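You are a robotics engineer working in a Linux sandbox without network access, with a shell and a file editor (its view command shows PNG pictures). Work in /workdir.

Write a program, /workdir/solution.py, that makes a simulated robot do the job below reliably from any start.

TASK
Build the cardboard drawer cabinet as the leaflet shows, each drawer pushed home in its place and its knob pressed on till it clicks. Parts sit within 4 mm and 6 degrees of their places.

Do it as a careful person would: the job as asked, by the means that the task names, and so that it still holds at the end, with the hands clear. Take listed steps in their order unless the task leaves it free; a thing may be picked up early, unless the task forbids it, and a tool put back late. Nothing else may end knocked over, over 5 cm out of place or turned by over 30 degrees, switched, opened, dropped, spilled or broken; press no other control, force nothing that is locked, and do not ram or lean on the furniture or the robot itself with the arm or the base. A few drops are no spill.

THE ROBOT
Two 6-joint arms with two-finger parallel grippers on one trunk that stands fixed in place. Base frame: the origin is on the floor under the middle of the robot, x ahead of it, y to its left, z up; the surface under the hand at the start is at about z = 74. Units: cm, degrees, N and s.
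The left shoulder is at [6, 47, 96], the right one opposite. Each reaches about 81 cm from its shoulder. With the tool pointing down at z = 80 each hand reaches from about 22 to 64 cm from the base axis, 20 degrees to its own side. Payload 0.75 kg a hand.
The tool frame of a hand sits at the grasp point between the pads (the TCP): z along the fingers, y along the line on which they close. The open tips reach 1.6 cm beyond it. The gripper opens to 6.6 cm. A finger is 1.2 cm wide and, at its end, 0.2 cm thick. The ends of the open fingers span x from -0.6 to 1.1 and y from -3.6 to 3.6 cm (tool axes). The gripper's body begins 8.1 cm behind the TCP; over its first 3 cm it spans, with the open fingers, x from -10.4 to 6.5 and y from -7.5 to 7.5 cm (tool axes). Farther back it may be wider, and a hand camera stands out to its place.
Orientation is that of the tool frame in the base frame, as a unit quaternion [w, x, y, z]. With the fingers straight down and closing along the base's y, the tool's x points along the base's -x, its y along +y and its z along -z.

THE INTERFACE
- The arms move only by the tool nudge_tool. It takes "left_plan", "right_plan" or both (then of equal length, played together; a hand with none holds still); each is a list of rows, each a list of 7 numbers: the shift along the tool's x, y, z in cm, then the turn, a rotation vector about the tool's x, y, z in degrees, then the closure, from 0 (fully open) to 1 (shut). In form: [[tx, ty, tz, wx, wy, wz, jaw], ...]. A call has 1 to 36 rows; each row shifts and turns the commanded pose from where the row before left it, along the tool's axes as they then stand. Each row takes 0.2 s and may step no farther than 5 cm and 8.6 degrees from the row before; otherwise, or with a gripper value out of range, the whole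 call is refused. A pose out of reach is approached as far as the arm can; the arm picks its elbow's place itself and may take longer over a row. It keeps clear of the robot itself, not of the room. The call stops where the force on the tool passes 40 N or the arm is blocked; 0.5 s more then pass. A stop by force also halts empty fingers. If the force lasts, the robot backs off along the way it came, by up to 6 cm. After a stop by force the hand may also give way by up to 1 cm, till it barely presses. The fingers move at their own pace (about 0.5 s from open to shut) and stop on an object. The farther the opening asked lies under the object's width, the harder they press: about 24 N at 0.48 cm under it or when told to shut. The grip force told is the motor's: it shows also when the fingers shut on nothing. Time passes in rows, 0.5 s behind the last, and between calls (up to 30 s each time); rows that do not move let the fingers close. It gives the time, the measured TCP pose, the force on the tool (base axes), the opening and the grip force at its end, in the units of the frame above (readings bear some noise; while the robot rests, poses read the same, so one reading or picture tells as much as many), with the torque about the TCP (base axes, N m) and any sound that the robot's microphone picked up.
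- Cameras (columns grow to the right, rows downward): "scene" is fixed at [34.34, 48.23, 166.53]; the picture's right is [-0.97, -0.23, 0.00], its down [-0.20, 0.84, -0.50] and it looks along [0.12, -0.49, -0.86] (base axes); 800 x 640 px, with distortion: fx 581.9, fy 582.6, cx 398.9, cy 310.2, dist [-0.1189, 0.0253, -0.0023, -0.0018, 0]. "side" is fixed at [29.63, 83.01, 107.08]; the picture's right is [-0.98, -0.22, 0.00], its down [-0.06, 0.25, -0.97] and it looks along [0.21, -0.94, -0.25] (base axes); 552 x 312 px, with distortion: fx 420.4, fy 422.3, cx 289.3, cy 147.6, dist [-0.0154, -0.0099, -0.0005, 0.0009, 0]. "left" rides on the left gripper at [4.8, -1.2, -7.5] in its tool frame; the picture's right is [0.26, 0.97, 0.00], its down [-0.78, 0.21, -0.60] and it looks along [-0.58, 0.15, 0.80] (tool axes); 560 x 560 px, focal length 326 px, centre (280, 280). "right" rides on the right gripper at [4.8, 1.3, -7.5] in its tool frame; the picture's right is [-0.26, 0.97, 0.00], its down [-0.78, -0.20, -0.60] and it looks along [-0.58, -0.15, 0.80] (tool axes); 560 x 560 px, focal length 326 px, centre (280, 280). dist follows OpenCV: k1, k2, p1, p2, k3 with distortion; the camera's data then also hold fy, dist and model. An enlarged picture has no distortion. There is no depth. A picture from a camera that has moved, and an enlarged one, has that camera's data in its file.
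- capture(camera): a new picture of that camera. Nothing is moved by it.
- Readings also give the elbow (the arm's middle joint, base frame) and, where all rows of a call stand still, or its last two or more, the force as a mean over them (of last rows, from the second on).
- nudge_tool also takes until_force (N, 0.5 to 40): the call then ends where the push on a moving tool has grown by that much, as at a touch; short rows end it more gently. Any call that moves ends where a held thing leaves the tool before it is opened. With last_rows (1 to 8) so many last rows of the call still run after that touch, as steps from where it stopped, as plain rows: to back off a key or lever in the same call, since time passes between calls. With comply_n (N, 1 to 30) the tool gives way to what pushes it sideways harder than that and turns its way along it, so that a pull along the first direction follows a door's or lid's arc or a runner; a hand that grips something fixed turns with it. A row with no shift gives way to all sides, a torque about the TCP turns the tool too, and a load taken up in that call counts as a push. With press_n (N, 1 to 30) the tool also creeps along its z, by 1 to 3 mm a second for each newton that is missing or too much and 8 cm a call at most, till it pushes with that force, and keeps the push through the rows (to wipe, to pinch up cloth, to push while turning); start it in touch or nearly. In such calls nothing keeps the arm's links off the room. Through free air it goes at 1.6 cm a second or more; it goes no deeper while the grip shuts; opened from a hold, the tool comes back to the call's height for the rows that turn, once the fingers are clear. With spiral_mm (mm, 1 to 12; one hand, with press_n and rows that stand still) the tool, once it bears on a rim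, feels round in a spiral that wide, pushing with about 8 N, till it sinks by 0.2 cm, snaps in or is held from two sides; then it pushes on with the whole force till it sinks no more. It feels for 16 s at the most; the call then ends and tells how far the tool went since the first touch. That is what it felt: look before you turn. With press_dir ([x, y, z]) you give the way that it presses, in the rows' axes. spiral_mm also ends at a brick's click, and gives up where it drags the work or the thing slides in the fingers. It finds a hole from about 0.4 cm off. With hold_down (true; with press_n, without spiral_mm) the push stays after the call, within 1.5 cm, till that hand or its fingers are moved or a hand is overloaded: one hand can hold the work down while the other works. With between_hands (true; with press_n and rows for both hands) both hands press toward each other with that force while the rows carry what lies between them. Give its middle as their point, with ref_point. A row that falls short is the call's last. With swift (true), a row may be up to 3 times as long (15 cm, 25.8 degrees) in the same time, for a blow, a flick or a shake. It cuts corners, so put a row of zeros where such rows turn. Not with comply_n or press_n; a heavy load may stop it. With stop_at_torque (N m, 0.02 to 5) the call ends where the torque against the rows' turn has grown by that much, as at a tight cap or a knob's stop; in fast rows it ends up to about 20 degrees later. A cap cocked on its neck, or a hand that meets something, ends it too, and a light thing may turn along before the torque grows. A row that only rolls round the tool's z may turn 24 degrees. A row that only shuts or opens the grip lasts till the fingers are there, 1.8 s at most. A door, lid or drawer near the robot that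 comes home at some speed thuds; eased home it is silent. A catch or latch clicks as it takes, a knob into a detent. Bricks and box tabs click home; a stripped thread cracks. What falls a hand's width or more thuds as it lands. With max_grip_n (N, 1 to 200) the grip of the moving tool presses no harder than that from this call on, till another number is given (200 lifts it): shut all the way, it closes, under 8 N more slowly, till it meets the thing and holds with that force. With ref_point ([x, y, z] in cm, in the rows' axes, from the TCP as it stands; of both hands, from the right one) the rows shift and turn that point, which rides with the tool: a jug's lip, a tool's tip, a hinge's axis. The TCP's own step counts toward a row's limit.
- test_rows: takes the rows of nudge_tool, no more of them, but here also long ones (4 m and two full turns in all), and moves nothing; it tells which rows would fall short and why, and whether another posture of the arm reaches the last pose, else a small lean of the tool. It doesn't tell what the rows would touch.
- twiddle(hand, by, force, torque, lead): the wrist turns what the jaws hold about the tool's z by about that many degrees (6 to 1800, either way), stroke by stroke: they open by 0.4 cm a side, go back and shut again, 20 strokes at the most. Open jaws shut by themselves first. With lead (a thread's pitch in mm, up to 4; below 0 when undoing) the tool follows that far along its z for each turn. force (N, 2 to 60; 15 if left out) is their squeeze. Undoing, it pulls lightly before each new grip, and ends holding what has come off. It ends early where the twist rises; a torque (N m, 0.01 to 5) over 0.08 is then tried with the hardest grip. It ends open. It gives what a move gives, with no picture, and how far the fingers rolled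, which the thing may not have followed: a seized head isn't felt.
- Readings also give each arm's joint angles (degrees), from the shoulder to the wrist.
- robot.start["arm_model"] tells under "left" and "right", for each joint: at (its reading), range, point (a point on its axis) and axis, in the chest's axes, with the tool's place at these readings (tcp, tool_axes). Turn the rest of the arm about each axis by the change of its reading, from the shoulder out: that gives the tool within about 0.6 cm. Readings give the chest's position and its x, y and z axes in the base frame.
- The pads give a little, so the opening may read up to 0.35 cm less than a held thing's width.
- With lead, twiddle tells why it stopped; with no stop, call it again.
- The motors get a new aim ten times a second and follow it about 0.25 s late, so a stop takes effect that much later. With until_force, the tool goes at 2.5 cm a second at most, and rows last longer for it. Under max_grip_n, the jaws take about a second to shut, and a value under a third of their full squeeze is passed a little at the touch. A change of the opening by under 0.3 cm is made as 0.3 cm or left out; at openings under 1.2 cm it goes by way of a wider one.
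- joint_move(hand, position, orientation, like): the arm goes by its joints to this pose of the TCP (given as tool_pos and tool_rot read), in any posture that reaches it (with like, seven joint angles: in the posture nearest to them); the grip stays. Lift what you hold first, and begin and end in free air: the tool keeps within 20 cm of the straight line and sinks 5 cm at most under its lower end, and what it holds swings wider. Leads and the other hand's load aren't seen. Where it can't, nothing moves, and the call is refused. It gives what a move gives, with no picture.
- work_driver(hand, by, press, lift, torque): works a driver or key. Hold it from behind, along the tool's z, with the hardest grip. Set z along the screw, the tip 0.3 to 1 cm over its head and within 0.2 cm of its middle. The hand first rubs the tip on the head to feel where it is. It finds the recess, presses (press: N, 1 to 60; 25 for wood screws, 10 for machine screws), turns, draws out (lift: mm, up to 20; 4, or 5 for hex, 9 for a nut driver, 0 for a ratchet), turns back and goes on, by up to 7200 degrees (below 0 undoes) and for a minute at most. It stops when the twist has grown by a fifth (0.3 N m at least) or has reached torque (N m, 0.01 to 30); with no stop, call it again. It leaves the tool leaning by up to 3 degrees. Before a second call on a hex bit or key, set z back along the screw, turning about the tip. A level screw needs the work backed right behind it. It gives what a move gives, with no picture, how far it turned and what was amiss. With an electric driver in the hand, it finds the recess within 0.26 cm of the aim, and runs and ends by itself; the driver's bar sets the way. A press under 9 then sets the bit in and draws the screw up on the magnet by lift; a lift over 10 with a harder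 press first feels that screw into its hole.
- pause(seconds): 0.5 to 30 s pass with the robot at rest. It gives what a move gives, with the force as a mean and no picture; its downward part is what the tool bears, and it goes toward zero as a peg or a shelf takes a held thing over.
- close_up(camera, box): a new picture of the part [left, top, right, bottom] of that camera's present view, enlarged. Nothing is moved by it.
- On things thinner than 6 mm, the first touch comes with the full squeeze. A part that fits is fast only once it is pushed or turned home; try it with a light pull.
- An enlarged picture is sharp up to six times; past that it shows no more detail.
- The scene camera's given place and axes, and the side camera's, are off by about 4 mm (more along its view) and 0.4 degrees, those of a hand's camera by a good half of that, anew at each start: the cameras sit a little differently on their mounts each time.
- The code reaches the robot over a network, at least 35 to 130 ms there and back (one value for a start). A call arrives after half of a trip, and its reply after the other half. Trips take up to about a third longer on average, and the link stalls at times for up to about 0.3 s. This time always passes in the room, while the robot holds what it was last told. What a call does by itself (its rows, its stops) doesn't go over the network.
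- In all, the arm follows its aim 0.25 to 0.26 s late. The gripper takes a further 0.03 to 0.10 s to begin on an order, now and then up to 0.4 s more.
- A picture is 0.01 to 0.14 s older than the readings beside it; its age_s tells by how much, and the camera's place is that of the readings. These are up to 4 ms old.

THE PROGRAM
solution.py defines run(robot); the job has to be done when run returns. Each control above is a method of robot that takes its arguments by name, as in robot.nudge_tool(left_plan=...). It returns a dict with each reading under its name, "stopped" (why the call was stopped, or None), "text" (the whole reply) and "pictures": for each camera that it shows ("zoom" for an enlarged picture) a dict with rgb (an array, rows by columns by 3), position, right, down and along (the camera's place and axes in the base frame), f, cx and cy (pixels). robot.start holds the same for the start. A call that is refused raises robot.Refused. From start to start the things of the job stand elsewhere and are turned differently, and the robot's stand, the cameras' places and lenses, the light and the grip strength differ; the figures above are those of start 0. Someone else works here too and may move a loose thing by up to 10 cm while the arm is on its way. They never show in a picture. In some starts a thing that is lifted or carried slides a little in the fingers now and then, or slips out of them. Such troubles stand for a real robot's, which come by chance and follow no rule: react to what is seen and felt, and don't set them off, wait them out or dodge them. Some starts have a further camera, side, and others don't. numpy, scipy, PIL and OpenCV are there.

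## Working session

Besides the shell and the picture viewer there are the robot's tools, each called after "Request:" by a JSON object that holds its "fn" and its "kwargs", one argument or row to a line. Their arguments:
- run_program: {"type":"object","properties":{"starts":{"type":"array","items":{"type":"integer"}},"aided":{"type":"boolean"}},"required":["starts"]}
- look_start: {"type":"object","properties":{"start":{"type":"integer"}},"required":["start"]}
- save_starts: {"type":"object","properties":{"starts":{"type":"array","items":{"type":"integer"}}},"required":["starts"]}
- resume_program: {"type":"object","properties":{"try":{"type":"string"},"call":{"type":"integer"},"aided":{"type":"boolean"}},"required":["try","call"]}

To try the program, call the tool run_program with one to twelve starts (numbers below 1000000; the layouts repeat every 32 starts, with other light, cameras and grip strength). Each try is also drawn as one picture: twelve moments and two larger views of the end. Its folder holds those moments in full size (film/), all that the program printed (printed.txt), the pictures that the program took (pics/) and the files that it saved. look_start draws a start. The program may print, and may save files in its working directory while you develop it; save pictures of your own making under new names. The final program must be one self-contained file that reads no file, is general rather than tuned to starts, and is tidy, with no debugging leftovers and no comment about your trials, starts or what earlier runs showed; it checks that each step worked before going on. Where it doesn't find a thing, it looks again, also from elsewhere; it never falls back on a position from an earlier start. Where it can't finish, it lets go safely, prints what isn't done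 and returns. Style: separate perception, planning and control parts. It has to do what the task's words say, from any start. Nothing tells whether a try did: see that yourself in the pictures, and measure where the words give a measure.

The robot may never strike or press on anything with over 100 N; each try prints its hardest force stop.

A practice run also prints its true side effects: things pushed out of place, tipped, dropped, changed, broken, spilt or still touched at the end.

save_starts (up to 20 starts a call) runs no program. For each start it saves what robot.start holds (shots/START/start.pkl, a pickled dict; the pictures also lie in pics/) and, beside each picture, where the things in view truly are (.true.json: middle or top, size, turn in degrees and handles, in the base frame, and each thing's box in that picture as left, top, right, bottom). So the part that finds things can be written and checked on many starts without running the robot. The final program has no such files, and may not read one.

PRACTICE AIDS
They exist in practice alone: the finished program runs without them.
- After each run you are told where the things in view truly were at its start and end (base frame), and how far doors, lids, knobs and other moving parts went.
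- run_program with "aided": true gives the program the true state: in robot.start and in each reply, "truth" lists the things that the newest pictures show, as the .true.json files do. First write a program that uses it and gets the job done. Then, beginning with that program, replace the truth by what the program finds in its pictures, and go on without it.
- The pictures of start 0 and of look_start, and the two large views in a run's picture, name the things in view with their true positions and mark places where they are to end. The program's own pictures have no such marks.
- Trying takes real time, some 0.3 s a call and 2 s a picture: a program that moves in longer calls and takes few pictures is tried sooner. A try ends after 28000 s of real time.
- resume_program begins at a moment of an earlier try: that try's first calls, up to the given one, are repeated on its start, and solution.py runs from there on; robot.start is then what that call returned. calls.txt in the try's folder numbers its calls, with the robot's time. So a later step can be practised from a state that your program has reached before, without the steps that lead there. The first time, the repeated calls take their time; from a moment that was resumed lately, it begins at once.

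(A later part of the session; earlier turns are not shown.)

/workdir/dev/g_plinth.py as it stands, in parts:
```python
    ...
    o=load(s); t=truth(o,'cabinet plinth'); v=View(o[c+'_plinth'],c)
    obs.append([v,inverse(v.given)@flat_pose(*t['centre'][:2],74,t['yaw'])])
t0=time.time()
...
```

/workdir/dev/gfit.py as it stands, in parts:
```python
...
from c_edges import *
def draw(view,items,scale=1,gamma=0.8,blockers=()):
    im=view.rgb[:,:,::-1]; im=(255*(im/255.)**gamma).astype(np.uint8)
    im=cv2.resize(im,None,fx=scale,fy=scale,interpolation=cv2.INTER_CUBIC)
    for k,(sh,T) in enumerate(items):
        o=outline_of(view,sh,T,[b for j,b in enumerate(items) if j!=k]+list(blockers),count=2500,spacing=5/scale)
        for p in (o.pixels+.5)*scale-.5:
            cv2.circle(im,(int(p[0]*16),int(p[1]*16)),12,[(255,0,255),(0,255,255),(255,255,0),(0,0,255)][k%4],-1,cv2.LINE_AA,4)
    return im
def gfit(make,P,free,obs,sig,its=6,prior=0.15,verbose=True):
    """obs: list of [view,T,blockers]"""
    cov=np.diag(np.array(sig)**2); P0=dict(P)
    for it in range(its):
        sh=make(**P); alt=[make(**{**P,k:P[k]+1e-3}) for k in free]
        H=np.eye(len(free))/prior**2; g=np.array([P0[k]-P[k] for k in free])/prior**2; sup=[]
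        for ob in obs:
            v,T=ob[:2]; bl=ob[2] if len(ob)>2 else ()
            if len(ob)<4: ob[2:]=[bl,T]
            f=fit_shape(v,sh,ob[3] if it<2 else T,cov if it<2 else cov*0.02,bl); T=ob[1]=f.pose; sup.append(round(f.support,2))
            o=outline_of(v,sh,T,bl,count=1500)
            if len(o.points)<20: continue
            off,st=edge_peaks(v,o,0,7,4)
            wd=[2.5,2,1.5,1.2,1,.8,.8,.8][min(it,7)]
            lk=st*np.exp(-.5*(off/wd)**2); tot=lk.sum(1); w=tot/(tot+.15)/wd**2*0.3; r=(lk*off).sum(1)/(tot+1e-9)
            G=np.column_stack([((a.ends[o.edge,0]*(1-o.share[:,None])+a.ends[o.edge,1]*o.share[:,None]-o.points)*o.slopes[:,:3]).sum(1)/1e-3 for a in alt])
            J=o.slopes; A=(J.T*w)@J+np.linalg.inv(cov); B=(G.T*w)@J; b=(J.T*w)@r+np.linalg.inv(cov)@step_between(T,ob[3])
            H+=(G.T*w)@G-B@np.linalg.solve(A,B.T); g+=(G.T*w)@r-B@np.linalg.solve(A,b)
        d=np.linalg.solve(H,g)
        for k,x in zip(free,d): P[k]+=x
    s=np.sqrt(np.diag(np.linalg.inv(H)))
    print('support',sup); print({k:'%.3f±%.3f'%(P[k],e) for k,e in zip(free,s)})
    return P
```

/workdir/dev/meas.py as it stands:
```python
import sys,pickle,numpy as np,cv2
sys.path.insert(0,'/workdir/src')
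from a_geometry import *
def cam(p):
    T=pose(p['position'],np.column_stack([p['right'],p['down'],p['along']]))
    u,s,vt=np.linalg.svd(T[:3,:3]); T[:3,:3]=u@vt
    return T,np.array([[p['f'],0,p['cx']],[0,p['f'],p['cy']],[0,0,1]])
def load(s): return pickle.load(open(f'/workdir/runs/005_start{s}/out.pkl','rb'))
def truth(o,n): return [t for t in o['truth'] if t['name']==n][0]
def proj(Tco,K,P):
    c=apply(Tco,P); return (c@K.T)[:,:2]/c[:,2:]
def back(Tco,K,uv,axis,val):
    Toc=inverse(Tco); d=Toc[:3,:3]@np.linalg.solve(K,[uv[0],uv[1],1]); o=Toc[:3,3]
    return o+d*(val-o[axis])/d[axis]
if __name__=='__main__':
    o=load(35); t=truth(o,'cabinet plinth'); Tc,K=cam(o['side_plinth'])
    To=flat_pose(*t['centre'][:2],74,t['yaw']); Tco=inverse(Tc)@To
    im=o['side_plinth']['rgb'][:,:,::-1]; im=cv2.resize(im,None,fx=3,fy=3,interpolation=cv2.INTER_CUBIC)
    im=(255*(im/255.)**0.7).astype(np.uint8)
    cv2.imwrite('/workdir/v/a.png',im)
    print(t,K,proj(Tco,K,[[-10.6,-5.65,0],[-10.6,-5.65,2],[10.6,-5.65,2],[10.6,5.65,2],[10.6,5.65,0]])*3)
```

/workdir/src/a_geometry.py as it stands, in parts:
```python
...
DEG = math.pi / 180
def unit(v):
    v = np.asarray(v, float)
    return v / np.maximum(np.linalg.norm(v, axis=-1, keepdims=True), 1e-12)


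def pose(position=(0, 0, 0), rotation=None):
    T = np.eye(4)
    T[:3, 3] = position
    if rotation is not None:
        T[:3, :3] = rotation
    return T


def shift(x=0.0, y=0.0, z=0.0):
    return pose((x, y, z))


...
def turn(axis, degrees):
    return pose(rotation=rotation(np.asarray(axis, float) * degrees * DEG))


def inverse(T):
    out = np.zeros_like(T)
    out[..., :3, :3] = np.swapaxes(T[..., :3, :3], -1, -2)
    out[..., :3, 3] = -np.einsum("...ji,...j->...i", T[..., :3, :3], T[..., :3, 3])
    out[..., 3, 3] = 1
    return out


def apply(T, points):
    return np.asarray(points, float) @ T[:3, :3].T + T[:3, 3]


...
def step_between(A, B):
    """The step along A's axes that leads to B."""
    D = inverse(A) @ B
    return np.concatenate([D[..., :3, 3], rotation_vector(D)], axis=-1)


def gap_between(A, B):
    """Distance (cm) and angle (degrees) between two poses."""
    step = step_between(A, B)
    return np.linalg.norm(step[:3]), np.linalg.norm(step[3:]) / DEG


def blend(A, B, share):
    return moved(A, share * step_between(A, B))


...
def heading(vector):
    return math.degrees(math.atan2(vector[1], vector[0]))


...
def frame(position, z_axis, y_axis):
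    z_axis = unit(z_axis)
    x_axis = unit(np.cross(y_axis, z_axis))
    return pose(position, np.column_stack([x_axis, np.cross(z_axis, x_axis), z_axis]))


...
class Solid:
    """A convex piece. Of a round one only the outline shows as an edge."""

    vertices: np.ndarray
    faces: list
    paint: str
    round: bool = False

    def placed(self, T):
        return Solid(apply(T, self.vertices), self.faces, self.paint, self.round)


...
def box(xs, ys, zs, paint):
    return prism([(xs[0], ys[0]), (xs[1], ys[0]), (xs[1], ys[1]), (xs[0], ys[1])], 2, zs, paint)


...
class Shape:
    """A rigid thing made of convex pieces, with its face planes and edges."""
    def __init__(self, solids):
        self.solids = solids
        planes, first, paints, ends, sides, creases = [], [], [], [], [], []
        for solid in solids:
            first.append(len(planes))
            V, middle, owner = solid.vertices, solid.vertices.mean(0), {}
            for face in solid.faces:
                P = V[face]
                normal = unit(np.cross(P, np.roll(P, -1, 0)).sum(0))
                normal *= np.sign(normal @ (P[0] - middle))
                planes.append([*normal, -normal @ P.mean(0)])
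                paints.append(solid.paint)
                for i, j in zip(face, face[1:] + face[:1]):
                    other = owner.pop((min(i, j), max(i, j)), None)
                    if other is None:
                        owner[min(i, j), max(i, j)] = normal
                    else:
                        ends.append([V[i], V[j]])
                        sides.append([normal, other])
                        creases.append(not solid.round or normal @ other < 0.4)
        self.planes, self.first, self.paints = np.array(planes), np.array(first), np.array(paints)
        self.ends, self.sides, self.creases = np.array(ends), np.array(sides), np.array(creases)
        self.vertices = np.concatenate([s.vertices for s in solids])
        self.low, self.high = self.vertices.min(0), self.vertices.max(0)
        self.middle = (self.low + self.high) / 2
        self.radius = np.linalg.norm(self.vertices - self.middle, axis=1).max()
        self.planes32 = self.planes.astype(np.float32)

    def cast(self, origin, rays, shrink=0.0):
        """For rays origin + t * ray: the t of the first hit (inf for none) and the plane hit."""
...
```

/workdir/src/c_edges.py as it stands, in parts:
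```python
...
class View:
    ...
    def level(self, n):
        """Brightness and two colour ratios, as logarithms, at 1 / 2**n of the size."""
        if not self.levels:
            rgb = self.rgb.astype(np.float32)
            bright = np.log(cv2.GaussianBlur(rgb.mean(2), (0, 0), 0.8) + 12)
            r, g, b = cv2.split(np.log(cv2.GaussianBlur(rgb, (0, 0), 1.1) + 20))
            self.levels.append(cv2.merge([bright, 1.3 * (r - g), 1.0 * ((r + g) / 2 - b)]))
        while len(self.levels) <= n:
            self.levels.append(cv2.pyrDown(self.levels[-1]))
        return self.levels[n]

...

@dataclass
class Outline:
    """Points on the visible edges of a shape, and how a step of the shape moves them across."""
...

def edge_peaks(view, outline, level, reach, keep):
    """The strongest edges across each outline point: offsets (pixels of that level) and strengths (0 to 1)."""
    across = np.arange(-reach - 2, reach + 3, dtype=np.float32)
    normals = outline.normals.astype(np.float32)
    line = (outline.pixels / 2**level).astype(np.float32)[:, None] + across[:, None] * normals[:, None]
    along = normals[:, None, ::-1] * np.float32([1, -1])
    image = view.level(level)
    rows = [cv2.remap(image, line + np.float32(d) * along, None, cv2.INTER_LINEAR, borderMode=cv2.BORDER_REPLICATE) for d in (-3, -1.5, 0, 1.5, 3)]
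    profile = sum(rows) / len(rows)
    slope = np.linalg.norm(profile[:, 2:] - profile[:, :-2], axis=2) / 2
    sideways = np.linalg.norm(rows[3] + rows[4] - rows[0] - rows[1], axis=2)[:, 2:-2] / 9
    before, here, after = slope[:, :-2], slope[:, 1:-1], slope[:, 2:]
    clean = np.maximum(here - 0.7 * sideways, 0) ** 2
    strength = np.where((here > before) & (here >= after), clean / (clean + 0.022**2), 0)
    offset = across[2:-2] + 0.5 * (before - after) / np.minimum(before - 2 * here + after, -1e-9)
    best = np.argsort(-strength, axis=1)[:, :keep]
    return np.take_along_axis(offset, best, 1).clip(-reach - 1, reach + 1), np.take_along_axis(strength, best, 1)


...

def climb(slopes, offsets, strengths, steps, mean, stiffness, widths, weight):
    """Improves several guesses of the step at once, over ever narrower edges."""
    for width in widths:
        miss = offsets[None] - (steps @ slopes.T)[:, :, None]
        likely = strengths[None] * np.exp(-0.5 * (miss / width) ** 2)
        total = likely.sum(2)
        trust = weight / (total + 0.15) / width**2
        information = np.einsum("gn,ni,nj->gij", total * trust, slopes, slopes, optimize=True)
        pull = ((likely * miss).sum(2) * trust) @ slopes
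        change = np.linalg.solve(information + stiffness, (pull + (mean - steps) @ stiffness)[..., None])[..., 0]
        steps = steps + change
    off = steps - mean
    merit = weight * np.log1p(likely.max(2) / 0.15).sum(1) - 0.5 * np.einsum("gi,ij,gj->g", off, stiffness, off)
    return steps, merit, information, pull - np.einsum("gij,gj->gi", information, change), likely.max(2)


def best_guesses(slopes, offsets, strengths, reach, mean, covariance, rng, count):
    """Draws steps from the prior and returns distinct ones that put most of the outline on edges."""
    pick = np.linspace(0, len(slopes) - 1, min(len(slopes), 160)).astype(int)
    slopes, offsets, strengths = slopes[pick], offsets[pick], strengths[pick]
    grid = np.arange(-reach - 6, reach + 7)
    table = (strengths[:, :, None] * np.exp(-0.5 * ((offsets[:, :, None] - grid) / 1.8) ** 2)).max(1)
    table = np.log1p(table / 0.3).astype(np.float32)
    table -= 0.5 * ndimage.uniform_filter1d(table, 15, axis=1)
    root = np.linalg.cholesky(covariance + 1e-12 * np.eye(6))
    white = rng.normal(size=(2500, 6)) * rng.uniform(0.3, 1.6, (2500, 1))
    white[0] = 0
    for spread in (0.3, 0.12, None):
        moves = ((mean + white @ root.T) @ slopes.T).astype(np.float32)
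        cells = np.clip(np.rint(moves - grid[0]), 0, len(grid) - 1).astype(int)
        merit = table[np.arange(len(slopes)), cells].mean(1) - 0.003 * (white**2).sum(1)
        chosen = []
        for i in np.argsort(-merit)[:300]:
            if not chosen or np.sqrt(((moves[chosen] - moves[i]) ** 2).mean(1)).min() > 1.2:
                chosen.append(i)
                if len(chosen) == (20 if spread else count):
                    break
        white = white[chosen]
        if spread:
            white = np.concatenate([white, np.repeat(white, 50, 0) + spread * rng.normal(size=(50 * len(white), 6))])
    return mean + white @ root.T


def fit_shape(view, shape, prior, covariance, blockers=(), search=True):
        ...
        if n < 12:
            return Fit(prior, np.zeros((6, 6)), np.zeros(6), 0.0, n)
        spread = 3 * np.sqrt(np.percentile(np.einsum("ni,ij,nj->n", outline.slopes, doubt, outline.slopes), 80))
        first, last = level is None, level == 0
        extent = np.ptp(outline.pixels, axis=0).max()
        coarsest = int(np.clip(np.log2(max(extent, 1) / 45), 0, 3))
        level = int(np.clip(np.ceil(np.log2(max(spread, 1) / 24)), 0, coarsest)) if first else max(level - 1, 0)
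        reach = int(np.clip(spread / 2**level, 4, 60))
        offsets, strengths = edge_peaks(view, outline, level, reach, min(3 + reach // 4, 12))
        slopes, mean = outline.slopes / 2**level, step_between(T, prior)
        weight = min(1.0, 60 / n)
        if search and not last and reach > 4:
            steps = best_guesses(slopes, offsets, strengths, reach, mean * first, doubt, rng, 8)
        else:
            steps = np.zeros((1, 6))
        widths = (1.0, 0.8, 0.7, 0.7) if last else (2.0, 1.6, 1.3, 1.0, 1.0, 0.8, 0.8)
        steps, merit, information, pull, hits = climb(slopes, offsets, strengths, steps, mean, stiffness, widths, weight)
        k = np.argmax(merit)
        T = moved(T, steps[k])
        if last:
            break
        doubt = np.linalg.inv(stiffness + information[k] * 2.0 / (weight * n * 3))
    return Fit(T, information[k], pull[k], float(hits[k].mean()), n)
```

View /workdir/v/a.png

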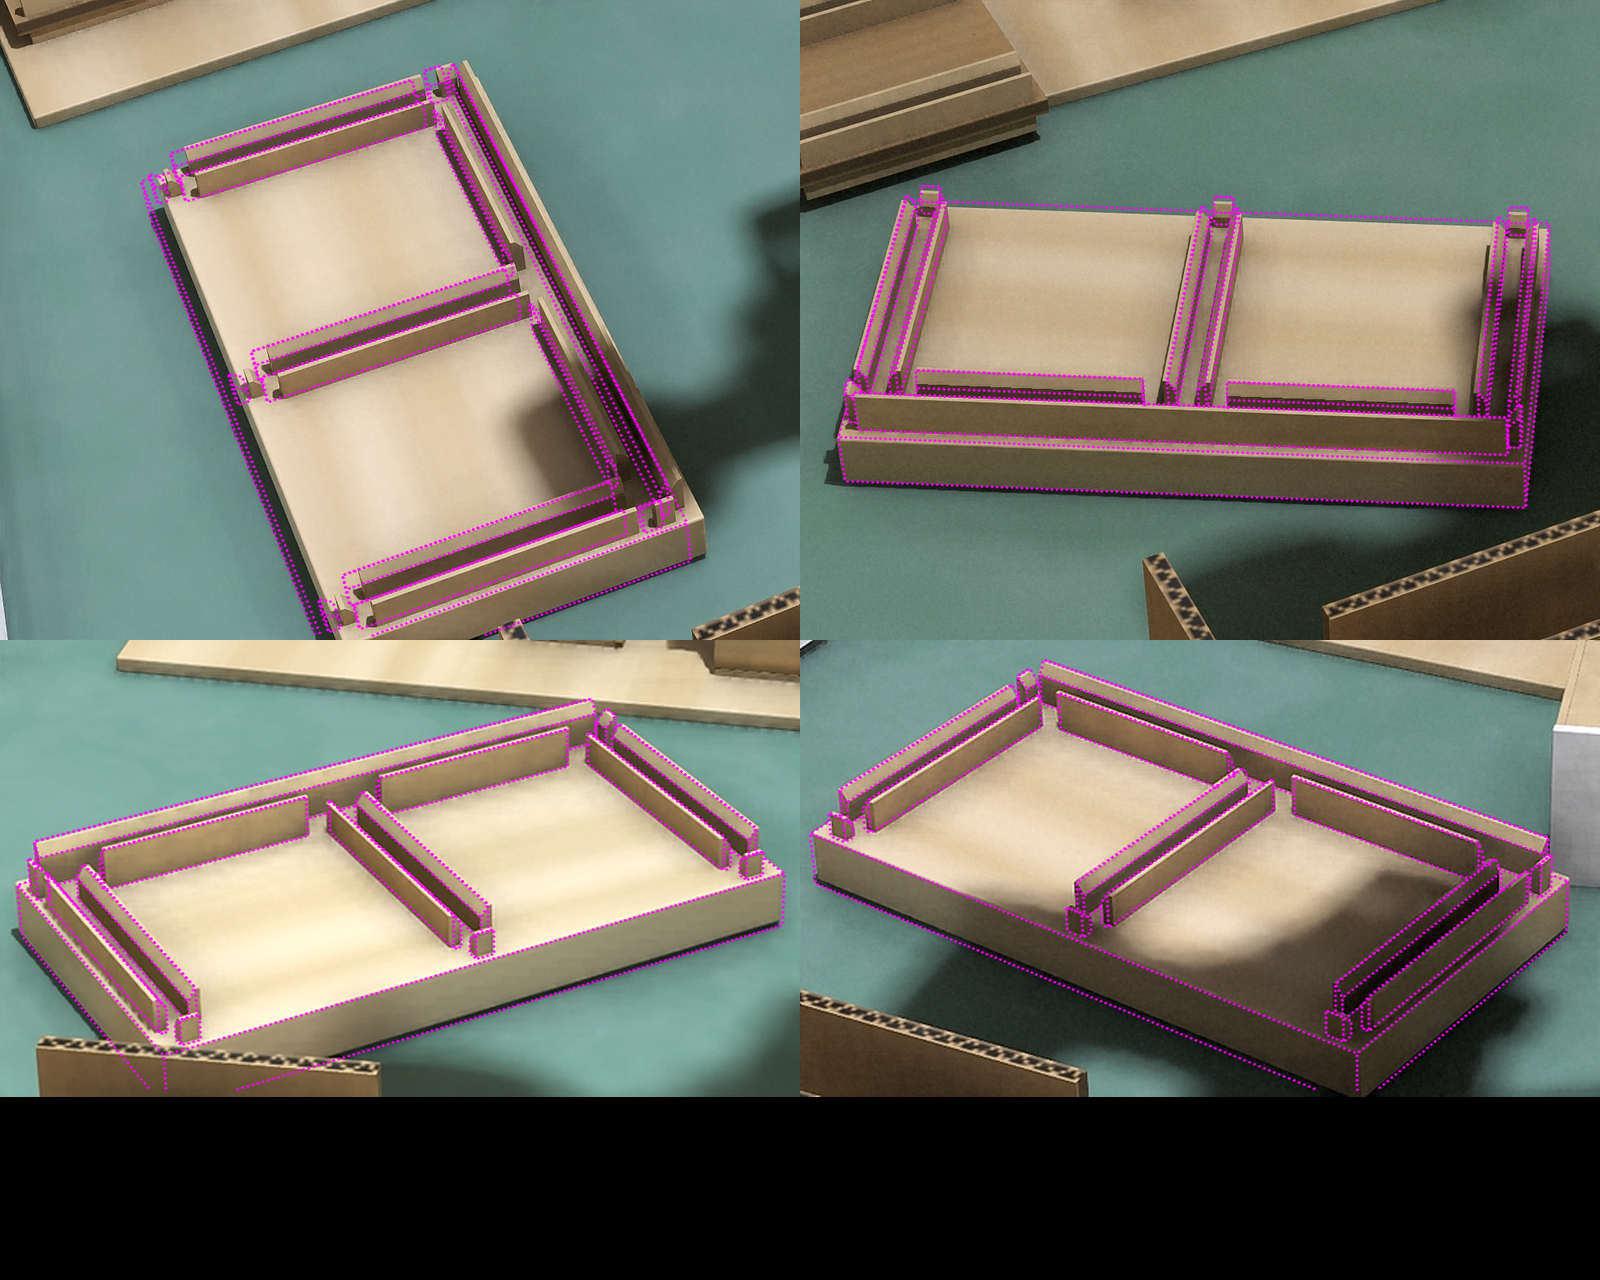

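```bash
cd /workdir; python3 - <<'EOF'
import re
s=open('src/a_geometry.py').read()
s=s.replace('''@dataclass
class Solid:''','''def tone(rgb):
    """Brightness and two colour ratios, as logarithms."""
    rgb = np.asarray(rgb, np.float32)
    r, g, b = np.moveaxis(np.log(rgb + 16), -1, 0)
    return np.stack([np.log(rgb.mean(-1) + 12), 1.3 * (r - g), (r + g) / 2 - b], axis=-1)


@dataclass
class Solid:''')
s=s.replace("    paint: str\n","    paint: tuple\n")
s=s.replace("self.planes, self.first, self.paints = np.array(planes), np.array(first), np.array(paints)","self.planes, self.first, self.tones = np.array(planes), np.array(first), tone(paints)")
open('src/a_geometry.py','w').write(s)
s=open('src/c_edges.py').read()
s=s.replace('''        """Brightness and two colour ratios, as logarithms, at 1 / 2**n of the size."""
        if not self.levels:
            rgb = self.rgb.astype(np.float32)
            bright = np.log(cv2.GaussianBlur(rgb.mean(2), (0, 0), 0.8) + 12)
            r, g, b = cv2.split(np.log(cv2.GaussianBlur(rgb, (0, 0), 1.1) + 20))
            self.levels.append(cv2.merge([bright, 1.3 * (r - g), 1.0 * ((r + g) / 2 - b)]))
''','''        """The picture's tones at 1 / 2**n of its size."""
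        if not self.levels:
            self.levels.append(tone(cv2.GaussianBlur(self.rgb.astype(np.float32), (0, 0), 0.8)))
''')
a=s.index('def edge_peaks'); b=s.index('@dataclass\nclass Fit')
s=s[:a]+'''def expected_tones(view, pixels, scene):
    """The tone of the nearest thing at each pixel, lit from above; nan where nothing is known."""
    rays = view.rays(pixels.reshape(-1, 2))
    nearest, tones = np.full(len(rays), np.inf), np.full((len(rays), 3), np.nan)
    normals = np.zeros((len(rays), 3))
    for shape, T in scene:
        back = inverse(T)
        reach, plane = shape.cast(back[:3, 3], rays @ back[:3, :3].T)
        front = np.flatnonzero((reach < nearest) & (reach > 0))
        nearest[front], tones[front] = reach[front], shape.tones[plane[front]]
        normals[front] = shape.planes[plane[front], :3] @ (view.given @ T)[:3, :3].T
    tones[:, 0] += 0.6 * (np.maximum(normals[:, 2], -0.5) - 1)
    size = pixels.shape[:-1]
    return tones.reshape(*size, 3), normals.reshape(*size, 3), np.minimum(nearest, 1e4).reshape(size)


@dataclass
class Peaks:
    """For each outline point the edges found across it (offset in pixels, strength from 0 to 1), and its worth."""

    offsets: np.ndarray
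    strengths: np.ndarray
    worth: np.ndarray


def edge_peaks(view, outline, scene, level, reach, keep):
    """Looks across each outline point for edges with the tones that the scene would have on both sides."""
    taps = np.array([-2.2, -1.1, -0.25, 0.25, 1.1, 2.2])
    wanted, facing, depth = expected_tones(view, outline.pixels[:, None] + 2**level * taps[:, None] * outline.normals[:, None], scene)
    jumps = np.nan_to_num(np.linalg.norm(np.diff(wanted, axis=1), axis=2), nan=0.4)
    jumps += 0.15 * np.linalg.norm(np.diff(facing, axis=1), axis=2) + 0.12 * (np.abs(np.diff(depth, axis=1)) > 0.3 + 0.01 * 2**level * depth[:, 1:])
    jumps *= [0.4, 1, 1, 1, 0.4]
    bias = jumps @ (taps[1:] + taps[:-1]) / 2 / (jumps.sum(1) + 1e-6)
    worth = np.minimum(jumps.sum(1) / 0.45, 1) * np.minimum(2.5 * jumps[:, 2] / (jumps.sum(1) + 1e-6), 1)
    low, high = (wanted[:, 0] + wanted[:, 1]) / 2, (wanted[:, 4] + wanted[:, 5]) / 2

    across = np.arange(-reach - 2, reach + 3, dtype=np.float32)
    normals = outline.normals.astype(np.float32)
    line = (outline.pixels / 2**level + bias[:, None] * normals).astype(np.float32)[:, None] + across[:, None] * normals[:, None]
    along = normals[:, None, ::-1] * np.float32([1, -1])
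    image = view.level(level)
    rows = [cv2.remap(image, line + np.float32(d) * along, None, cv2.INTER_LINEAR, borderMode=cv2.BORDER_REPLICATE) for d in (-3, -1.5, 0, 1.5, 3)]
    profile = sum(rows) / len(rows)
    slope = np.linalg.norm(profile[:, 2:] - profile[:, :-2], axis=2) / 2
    sideways = np.linalg.norm(rows[3] + rows[4] - rows[0] - rows[1], axis=2)[:, 2:-2] / 9
    before, here, after = slope[:, :-2], slope[:, 1:-1], slope[:, 2:]
    clean = np.maximum(here - 0.7 * sideways, 0) ** 2
    strength = np.where((here > before) & (here >= after), clean / (clean + 0.02**2), 0)
    offset = across[2:-2] + 0.5 * (before - after) / np.minimum(before - 2 * here + after, -1e-9)

    seen_low, seen_high = profile[:, :-4], profile[:, 4:]
    change, due = seen_high - seen_low, np.nan_to_num(high - low)[:, None]
    known = np.isfinite(high - low)[:, :1]
    due_colour = np.linalg.norm(due[..., 1:], axis=2)
    wrong = known * (np.linalg.norm(change[..., 1:] - 0.8 * due[..., 1:], axis=2) / (0.12 + 0.3 * due_colour + 0.12 * np.abs(change[..., 0]))) ** 2
    wrong += 8 * np.minimum(due[..., 0] ** 2, 0.3) * (change[..., 0] * due[..., 0] < 0) / (1 + 4 * due_colour)
    for seen, side in ((seen_low, low), (seen_high, high)):
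        miss = np.nan_to_num(np.linalg.norm(seen[..., 1:] - side[:, None, 1:], axis=2))
        wrong += (np.maximum(miss - 0.2 - 0.3 * np.nan_to_num(np.linalg.norm(side[:, None, 1:], axis=2)), 0) / 0.2) ** 2
    strength *= 0.06 + 0.94 * np.exp(-0.5 * wrong)
    best = np.argsort(-strength, axis=1)[:, :keep]
    return Peaks(np.take_along_axis(offset, best, 1).clip(-reach - 1, reach + 1), np.take_along_axis(strength, best, 1), worth)


'''+s[b:]
s=s.replace("def climb(slopes, offsets, strengths, steps, mean, stiffness, widths, weight):","def climb(slopes, peaks, steps, mean, stiffness, widths, weight):")
s=s.replace("""        miss = offsets[None] - (steps @ slopes.T)[:, :, None]
        likely = strengths[None] *""","""        miss = peaks.offsets[None] - (steps @ slopes.T)[:, :, None]
        likely = peaks.strengths[None] *""")
s=s.replace("trust = weight / (total","trust = weight * peaks.worth / (total")
s=s.replace("np.log1p(likely.max(2) / 0.15).sum(1) -","np.log1p(likely.max(2) / 0.15) @ peaks.worth -")
s=s.replace("def best_guesses(slopes, offsets, strengths, reach","def best_guesses(slopes, peaks, reach")
s=s.replace("slopes, offsets, strengths = slopes[pick], offsets[pick], strengths[pick]","slopes, offsets, strengths = slopes[pick], peaks.offsets[pick], peaks.strengths[pick]")
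s=s.replace("table = np.log1p(table / 0.3).astype(np.float32)","table = (np.log1p(table / 0.3) * peaks.worth[pick, None]).astype(np.float32)")
s=s.replace("offsets, strengths = edge_peaks(view, outline, level,","peaks = edge_peaks(view, outline, [(shape, T), *blockers], level,")
s=s.replace("best_guesses(slopes, offsets, strengths,","best_guesses(slopes, peaks,").replace("climb(slopes, offsets, strengths,","climb(slopes, peaks,")
s=s.replace("float(hits[k].mean()), n)","float(hits[k] @ peaks.worth / (peaks.worth.sum() + 1)), int(peaks.worth.sum()))")
open('src/c_edges.py','w').write(s)
s=open('dev/gfit.py').read()
s=s.replace("off,st=edge_peaks(v,o,0,7,4)","pk=edge_peaks(v,o,[(sh,T),*bl],0,7,4); off,st=pk.offsets,pk.strengths").replace("/wd**2*0.3;","/wd**2*0.3*pk.worth;")
s=s.replace("def draw(","""WOOD=(215,185,145); TEAL=(78,125,112); CARD=(170,118,60); DECK=(155,118,72); ROOF=(210,207,212); BODY=(205,165,110); KNOB=(205,135,75)
TABLE=Shape([box((20,110),(-65,65),(60,74),TEAL)])
def draw(""")
open('dev/gfit.py','w').write(s)
s=open('dev/g_plinth.py').read()
s=s.replace("'wood'","WOOD").replace("t['yaw'])])","t['yaw']),[(TABLE,inverse(v.given)@shift(z=-.3))]])")
open('dev/g_plinth.py','w').write(s)
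EOF
cd dev; python3 g_plinth.py
```

```text
support [0.56, 0.44, 0.43, 0.56, 0.53, 0.53, 0.55, 0.59, 0.48, 0.31]
{'H': '1.707±0.005', 'g': '0.346±0.002', 't': '0.382±0.002', 'h': '1.127±0.003', 'sh': '0.744±0.005', 'fl': '0.145±0.002', 'y0': '-4.530±0.007', 'y1': '3.632±0.007', 'sy': '-5.034±0.008', 'sh2': '0.457±0.019', 'sth': '0.868±0.008', 'sw': '0.299±0.004', 'st': '0.366±0.008', 'by': '4.480±0.005', 'bg': '0.341±0.002', 'ih': '1.432±0.004', 'ish': '0.650±0.009', 'ix0': '1.304±0.008', 'ix1': '8.299±0.008', 'oh': '1.447±0.004', 'osh': '1.042±0.006', 'ox': '9.990±0.008', 'ex': '10.016±0.008', 'eh': '1.118±0.011', 'esh': '0.731±0.023', 'W': '10.606±0.003', 'D': '5.648±0.005'}
7.192891836166382
```

View /workdir/v/a.png

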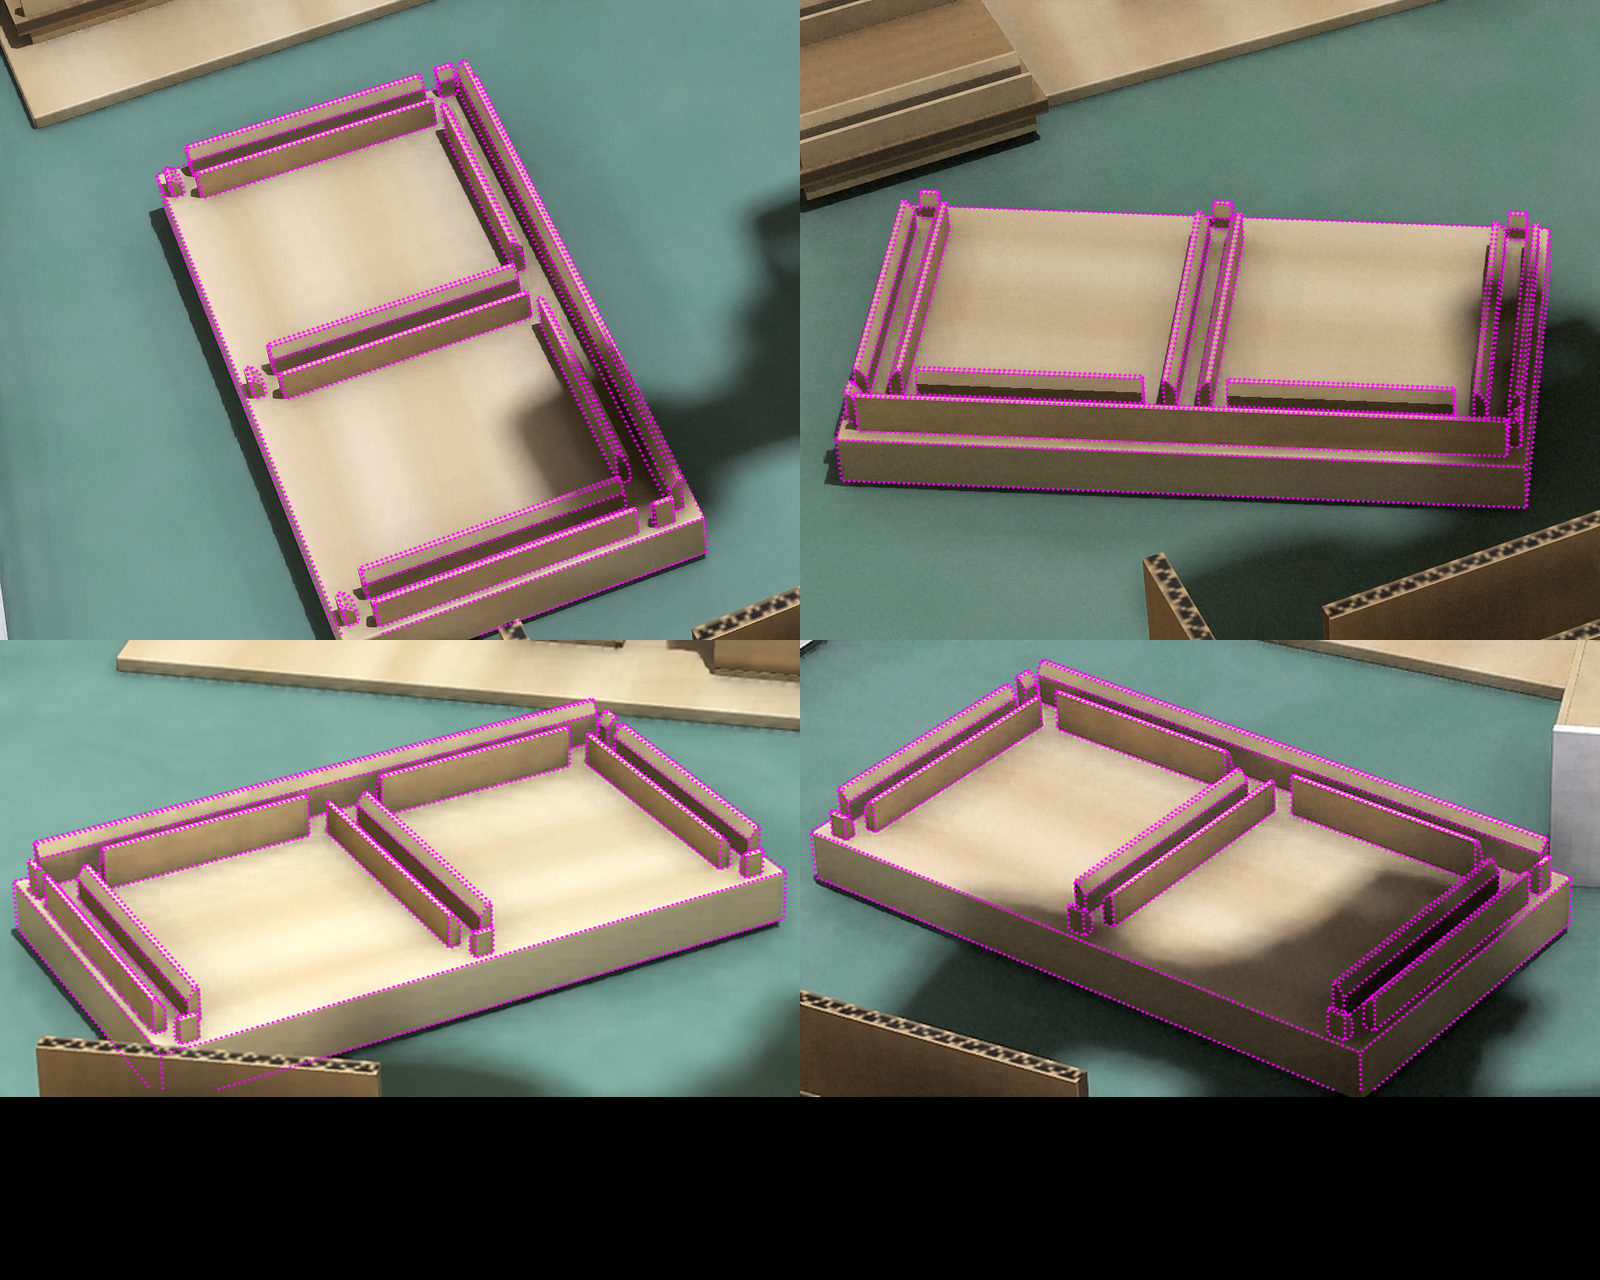

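```bash
cd /workdir; cat > src/f_kinematics.py <<'EOF'
from a_geometry import *  # dev

# =============================================================================
# Planning, part 1: the arms' kinematics
# Joint angles (radians) count alike for both arms: waist, shoulder, elbow,
# forearm roll, wrist pitch, wrist roll.
# =============================================================================

UPPER_ARM, UPPER_BEND, FOREARM, HAND_LENGTH = 30.594, 11.31 * DEG, 30.0, 19.99
JOINT_LOW = np.array([-170, -100, 24, -168, -100, -168]) * DEG
JOINT_HIGH = np.array([170, 68, 172, 168, 122, 168]) * DEG
TOOL_IN_WRIST = np.array([[0, 0, 1], [0, 1, 0], [-1, 0, 0.0]])


def about(axis, angles):
    """Rotation matrices about the x (0), y (1) or z (2) axis."""
    c, s = np.cos(angles), np.sin(angles)
    i, j = (axis + 1) % 3, (axis + 2) % 3
    R = np.zeros((*np.shape(angles), 3, 3))
    R[..., axis, axis], R[..., i, i], R[..., j, j], R[..., i, j], R[..., j, i] = 1, c, c, -s, s
    return R


class Kinematics:
    def __init__(self, side, start):
        self.shoulder = np.array(start["chest position"]) + start["arm_model"][side]["point"][1]
        self.signs = np.array([-1, 1, 1, -1, 1, -1]) if side == "left" else np.ones(6)

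    def from_reading(self, angles):
        return np.delete(angles, 2) * self.signs * DEG

    def chain(self, q):
        """The tool's pose, and a point on each joint's axis with that axis."""
        q = np.asarray(q, float)
        waist = about(2, q[..., 0])
        lean = q[..., 1] + UPPER_BEND
        elbow = self.shoulder + UPPER_ARM * (waist[..., 0] * np.sin(lean)[..., None] + Z * np.cos(lean)[..., None])
        fore = waist @ about(1, q[..., 1] + q[..., 2] - math.pi / 2)
        wrist = elbow + FOREARM * fore[..., 0]
        rolled = fore @ about(0, q[..., 3])
        pitched = rolled @ about(1, q[..., 4])
        T = np.zeros((*q.shape[:-1], 4, 4))
        T[..., :3, :3], T[..., :3, 3], T[..., 3, 3] = pitched @ about(0, q[..., 5]) @ TOOL_IN_WRIST, wrist + HAND_LENGTH * pitched[..., 0], 1
        base = np.broadcast_to(self.shoulder, elbow.shape)
        points = np.stack([base, base, elbow, wrist, wrist, wrist], axis=-2)
        axes = np.stack([waist[..., 2], waist[..., 1], waist[..., 1], fore[..., 0], rolled[..., 1], pitched[..., 0]], axis=-2)
        return T, points, axes

    def tool(self, q):
        return self.chain(q)[0]

    def jacobian(self, q):
        """How each joint steps the tool along the tool's own axes."""
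        T, points, axes = self.chain(q)
        return np.vstack([(np.cross(axes, T[:3, 3] - points) @ T[:3, :3]).T, (axes @ T[:3, :3]).T])

    def solve(self, T, flipped=False):
        """Joint angles for tool poses, with the wrist bent down or (flipped) up; nan out of reach."""
        wrist = T[..., :3, 3] - HAND_LENGTH * T[..., :3, 2] - self.shoulder
        out, span = np.hypot(wrist[..., 0], wrist[..., 1]), np.linalg.norm(wrist, axis=-1)
        with np.errstate(invalid="ignore"):
            bend = np.arccos((span**2 - UPPER_ARM**2 - FOREARM**2) / (2 * UPPER_ARM * FOREARM))
        lean = np.arctan2(out, wrist[..., 2]) - np.arctan2(FOREARM * np.sin(bend), UPPER_ARM + FOREARM * np.cos(bend))
        waist = np.arctan2(wrist[..., 1], wrist[..., 0])
        fore = about(2, waist) @ about(1, lean + bend - math.pi / 2)
        W = np.swapaxes(fore, -1, -2) @ T[..., :3, :3] @ TOOL_IN_WRIST.T
        s = np.where(flipped, -1.0, 1.0)
        roll, spin = np.arctan2(s * W[..., 1, 0], -s * W[..., 2, 0]), np.arctan2(s * W[..., 0, 1], s * W[..., 0, 2])
        return np.stack([waist, lean - UPPER_BEND, bend + UPPER_BEND, roll, s * np.arccos(W[..., 0, 0].clip(-1, 1)), spin], axis=-1)

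    def nearest(self, T, like):
        """The solution for one pose that lies nearest to the given angles."""
        both = np.array([self.solve(T), self.solve(T, True)])
        both = like + (both - like + math.pi) % (2 * math.pi) - math.pi
        return both[np.argmin(np.nan_to_num(np.abs(both - like).sum(1), nan=99))]


def within_range(q, margin=0.0):
    return np.all((q >= JOINT_LOW + margin) & (q <= JOINT_HIGH - margin), axis=-1)
EOF
cat > dev/simple.py <<'EOF'
import sys,pickle,time
sys.path.insert(0,'/workdir/src')
from f_kinematics import *
CAM={}
for s,sg in (('left',1),('right',-1)):
    CAM[s]=pose((4.8,-1.25*sg,-7.5),frame((0,0,0),(-.58,.15*sg,.8),(-.78,.205*sg,-.6))[:3,:3])
def rpose(r,h):
    q=r[h+'_tool_rot']; return pose(r[h+'_tool_pos'],Rotation.from_quat([q[1],q[2],q[3],q[0]]).as_matrix())
def tool(p,az,tilt,roll=0):
    return pose(p)@turn(Z,az)@turn(Y,-tilt)@turn(Y,180)@turn(Z,roll)
class Arm:
    def __init__(s,robot,h):
        s.robot,s.h=robot,h; s.k=Kinematics(h,robot.start); s.cmd=rpose(robot.start,h); s.jaw=0
        s.qc=s.k.nearest(s.cmd,s.k.from_reading(robot.start[h+'_joint angles'])); s.r=robot.start
    def rows(s,Ts,**kw):
        rows=[]
        for T in Ts:
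            d=step_between(s.cmd,T); s.cmd=T; rows.append([*map(float,d[:3]),*map(float,d[3:]/DEG),s.jaw])
        for i in range(0,len(rows),36): s.r=s.robot.nudge_tool(**{s.h+'_plan':rows[i:i+36]},**kw)
        s.qc=s.k.nearest(s.cmd,s.qc)
        if s.r['stopped']: print('STOP',s.r['stopped'])
        return s.r
    def goq(s,q,wait=1):
        n=1
        while True:
            Q=s.qc+(q-s.qc)*np.linspace(0,1,n+1)[:,None]; T=s.k.tool(Q); d=step_between(T[:-1],T[1:])
            if np.linalg.norm(d[:,:3],axis=1).max()<4 and np.linalg.norm(d[:,3:],axis=1).max()<8*DEG and np.abs(q-s.qc).max()/n<12*DEG: break
            n+=1
        s.qc=q
        return s.rows(list(T[1:])+[T[-1]]*wait)
    def line(s,T,step=3,wait=1,**kw):
        d,a=gap_between(s.cmd,T); n=int(max(d/step,a/6))+1; A=s.cmd
        return s.rows([blend(A,T,(i+1)/n) for i in range(n)]+[T]*wait,**kw)
EOF
cat > solution.py <<'EOF'
import sys
sys.path.insert(0,'/workdir/dev')
from simple import *
def run(robot):
    s=robot.start; T={t['name']:t for t in s['truth']}
    A={h:Arm(robot,h) for h in ('left','right')}
    log=[]; rng=np.random.default_rng(int(s['right_tool_pos'][0]*100))
    def snap(a,tag,cam=None,box=None):
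        r=robot.close_up(camera=cam or a.h,box=box) if box else robot.capture(camera=cam or a.h)
        p=list(r['pictures'].values())[0]
        log.append(dict(tag=tag,h=a.h,pic=p,r={k:v for k,v in a.r.items() if k not in('pictures','truth','text')},qc=a.qc.copy(),cmd=a.cmd.copy()))
    def sample(a,target,dist,zmin,n,tilts=(0,55),rolls=70):
        out=[]
        for i in range(20000):
            az0=heading(np.array(target)-a.k.shoulder)
            P=tool((0,0,0),az0+rng.uniform(-70,70),rng.uniform(*tilts),0)@turn(Z,rng.uniform(-rolls,rolls)); P=turn(Z,0)@P
            if rng.random()<.5: P=tool((0,0,0),az0+rng.uniform(-110,110),rng.uniform(-35,15),rng.uniform(-30,30))
            C=P@CAM[a.h]; d=unit(C[:3,2]-rng.uniform(0,.55)*C[:3,1])
            P[:3,3]=np.array(target)-d*rng.uniform(*dist)-C[:3,3]
            q=a.k.solve(P)
            low=apply(P,[[0,0,1.6],[6.5,7,-8],[6.5,-7,-8],[-10.4,3,-8],[-10.4,-3,-8]])
            if within_range(q,.1) and q[4]>.4 and low[:,2].min()>zmin and low[:,0].max()<66 and P[0,3]>24 and low[:,1].min()>-55 and abs(q[3])<1.6: out.append(q)
            if len(out)==n: break
        cur=a.qc; order=[]
        while out:
            i=np.argmin([np.abs(q-cur).sum() for q in out]); cur=out.pop(i); order.append(cur)
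        return order
    def safe(a,q):
        Q=a.qc+(q-a.qc)*np.linspace(0,1,10)[:,None]; z=a.k.tool(Q)[:,2,3]
        if z.min()<min(z[0],z[-1])-.5 or np.abs(q-a.qc).max()>.8:
            m=(a.qc+q)/2; m[1]-=.2; a.goq(m,0)
        a.goq(q)
    L,R=A['left'],A['right']
    L.goq(L.k.solve(tool((30,40,105),-10,0)))
    snap(R,'scene','scene')
    pl=T['cabinet plinth']['centre']
    for q in sample(R,pl,(17,30),86,22): safe(R,q); snap(R,'plinth')
    q0=R.k.solve(tool((pl[0]-14,pl[1]-8,89),40,10)); safe(R,q0)
    for j in range(6):
        for sg in (1,-1):
            q=q0.copy(); q[j]+=sg*4*DEG; R.goq(q,0); R.goq(q0); snap(R,'play%d%+d'%(j,sg))
    for q in sample(R,T['cabinet deck']['centre'],(20,28),86,3): safe(R,q); snap(R,'deck')
    for q in sample(R,T['narrow red drawer']['centre'],(18,26),86,4): safe(R,q); snap(R,'drawer')
    safe(R,R.k.solve(tool((30,-40,105),10,0)))
    for q in sample(L,np.array(T['cabinet back']['centre'])+[-10,0,-3],(22,32),89,10): safe(L,q); snap(L,'rack')
    for q in sample(L,T['cabinet roof']['centre'],(20,28),88,3): safe(L,q); snap(L,'roof')
    pickle.dump(dict(log=log,truth=s['truth'],start={k:v for k,v in s.items() if k!='pictures'}),open('out.pkl','wb'))
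EOF
python3 -c "
import sys; sys.path.insert(0,'dev')
from simple import *
for i in range(3):
  s=pickle.load(open(f'shots/{i}/start.pkl','rb'))
  for h in ('left','right'):
    k=Kinematics(h,s); q=k.from_reading(s['arm_model'][h]['at']); T=k.tool(q); m=s['arm_model'][h]
    p=s['pictures'][h]; C=pose(p['position'],np.column_stack([p['right'],p['down'],p['along']]))
    print((T[:3,3]-m['tcp']-s['chest position']).round(3),step_between(T,rpose(s,h)).round(3),(k.solve(T)-q).round(5),step_between(T@CAM[h],C).round(3))
    print((inverse(T)@C).round(4)[:3].tolist())
"
```

```text
[ 0.011 -0.031 -0.039] [ 0.002  0.012 -0.059 -0.001  0.001 -0.001] [ 0.  0. -0. -0.  0.  0.] [ 0.088  0.138 -0.052  0.003  0.004 -0.002]
[[0.2567, -0.7752, -0.5773, 4.7453], [0.9665, 0.2061, 0.1531, -1.145], [0.0003, -0.5972, 0.8021, -7.6244]]
[ 0.037  0.01  -0.025] [ 0.058 -0.02  -0.024  0.    -0.001  0.001] [ 0. -0.  0.  0. -0.  0.] [ 0.046  0.049 -0.088  0.003 -0.004  0.002]
[[-0.2568, -0.7754, -0.5769, 4.8013], [0.9665, -0.2059, -0.1533, 1.2975], [0.0, -0.597, 0.8022, -7.6002]]
[ 0.006 -0.03  -0.048] [ 0.026  0.04  -0.037  0.001 -0.002  0.   ] [ 0. -0.  0. -0. -0.  0.] [-0.081  0.08  -0.152  0.002  0.004 -0.002]
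[[0.2567, -0.7745, -0.5779, 4.8058], [0.9665, 0.206, 0.1534, -1.335], [0.0001, -0.5979, 0.8015, -7.6699]]
[ 0.022  0.032 -0.015] [ 0.033 -0.022 -0.025 -0.001 -0.001  0.   ] [ 0. -0.  0. -0. -0.  0.] [-0.084  0.073 -0.087  0.001 -0.003  0.002]
[[-0.2566, -0.7744, -0.5783, 4.8154], [0.9665, -0.2061, -0.153, 1.1668], [-0.0007, -0.5982, 0.8013, -7.6128]]
[ 0.009 -0.04  -0.035] [ 0.01   0.061 -0.045 -0.    -0.001 -0.001] [ 0.  0. -0. -0.  0.  0.] [-0.033  0.043 -0.166  0.004  0.004 -0.002]
[[0.2568, -0.7759, -0.5761, 4.8549], [0.9665, 0.2061, 0.1533, -1.2977], [-0.0002, -0.5962, 0.8029, -7.6584]]
[ 0.03   0.03  -0.006] [ 0.041  0.    -0.016 -0.001 -0.001 -0.   ] [ 0. -0.  0.  0. -0.  0.] [-0.063  0.021 -0.113  0.004 -0.004  0.002]
[[-0.2568, -0.7758, -0.5762, 4.8654], [0.9665, -0.2061, -0.1532, 1.2017], [0.0, -0.5963, 0.8027, -7.6024]]
```

```bash
cd /workdir; sed -i 's/30.0, 19.99/30.0, 19.95/' src/f_kinematics.py
```

```text
(no output)
```

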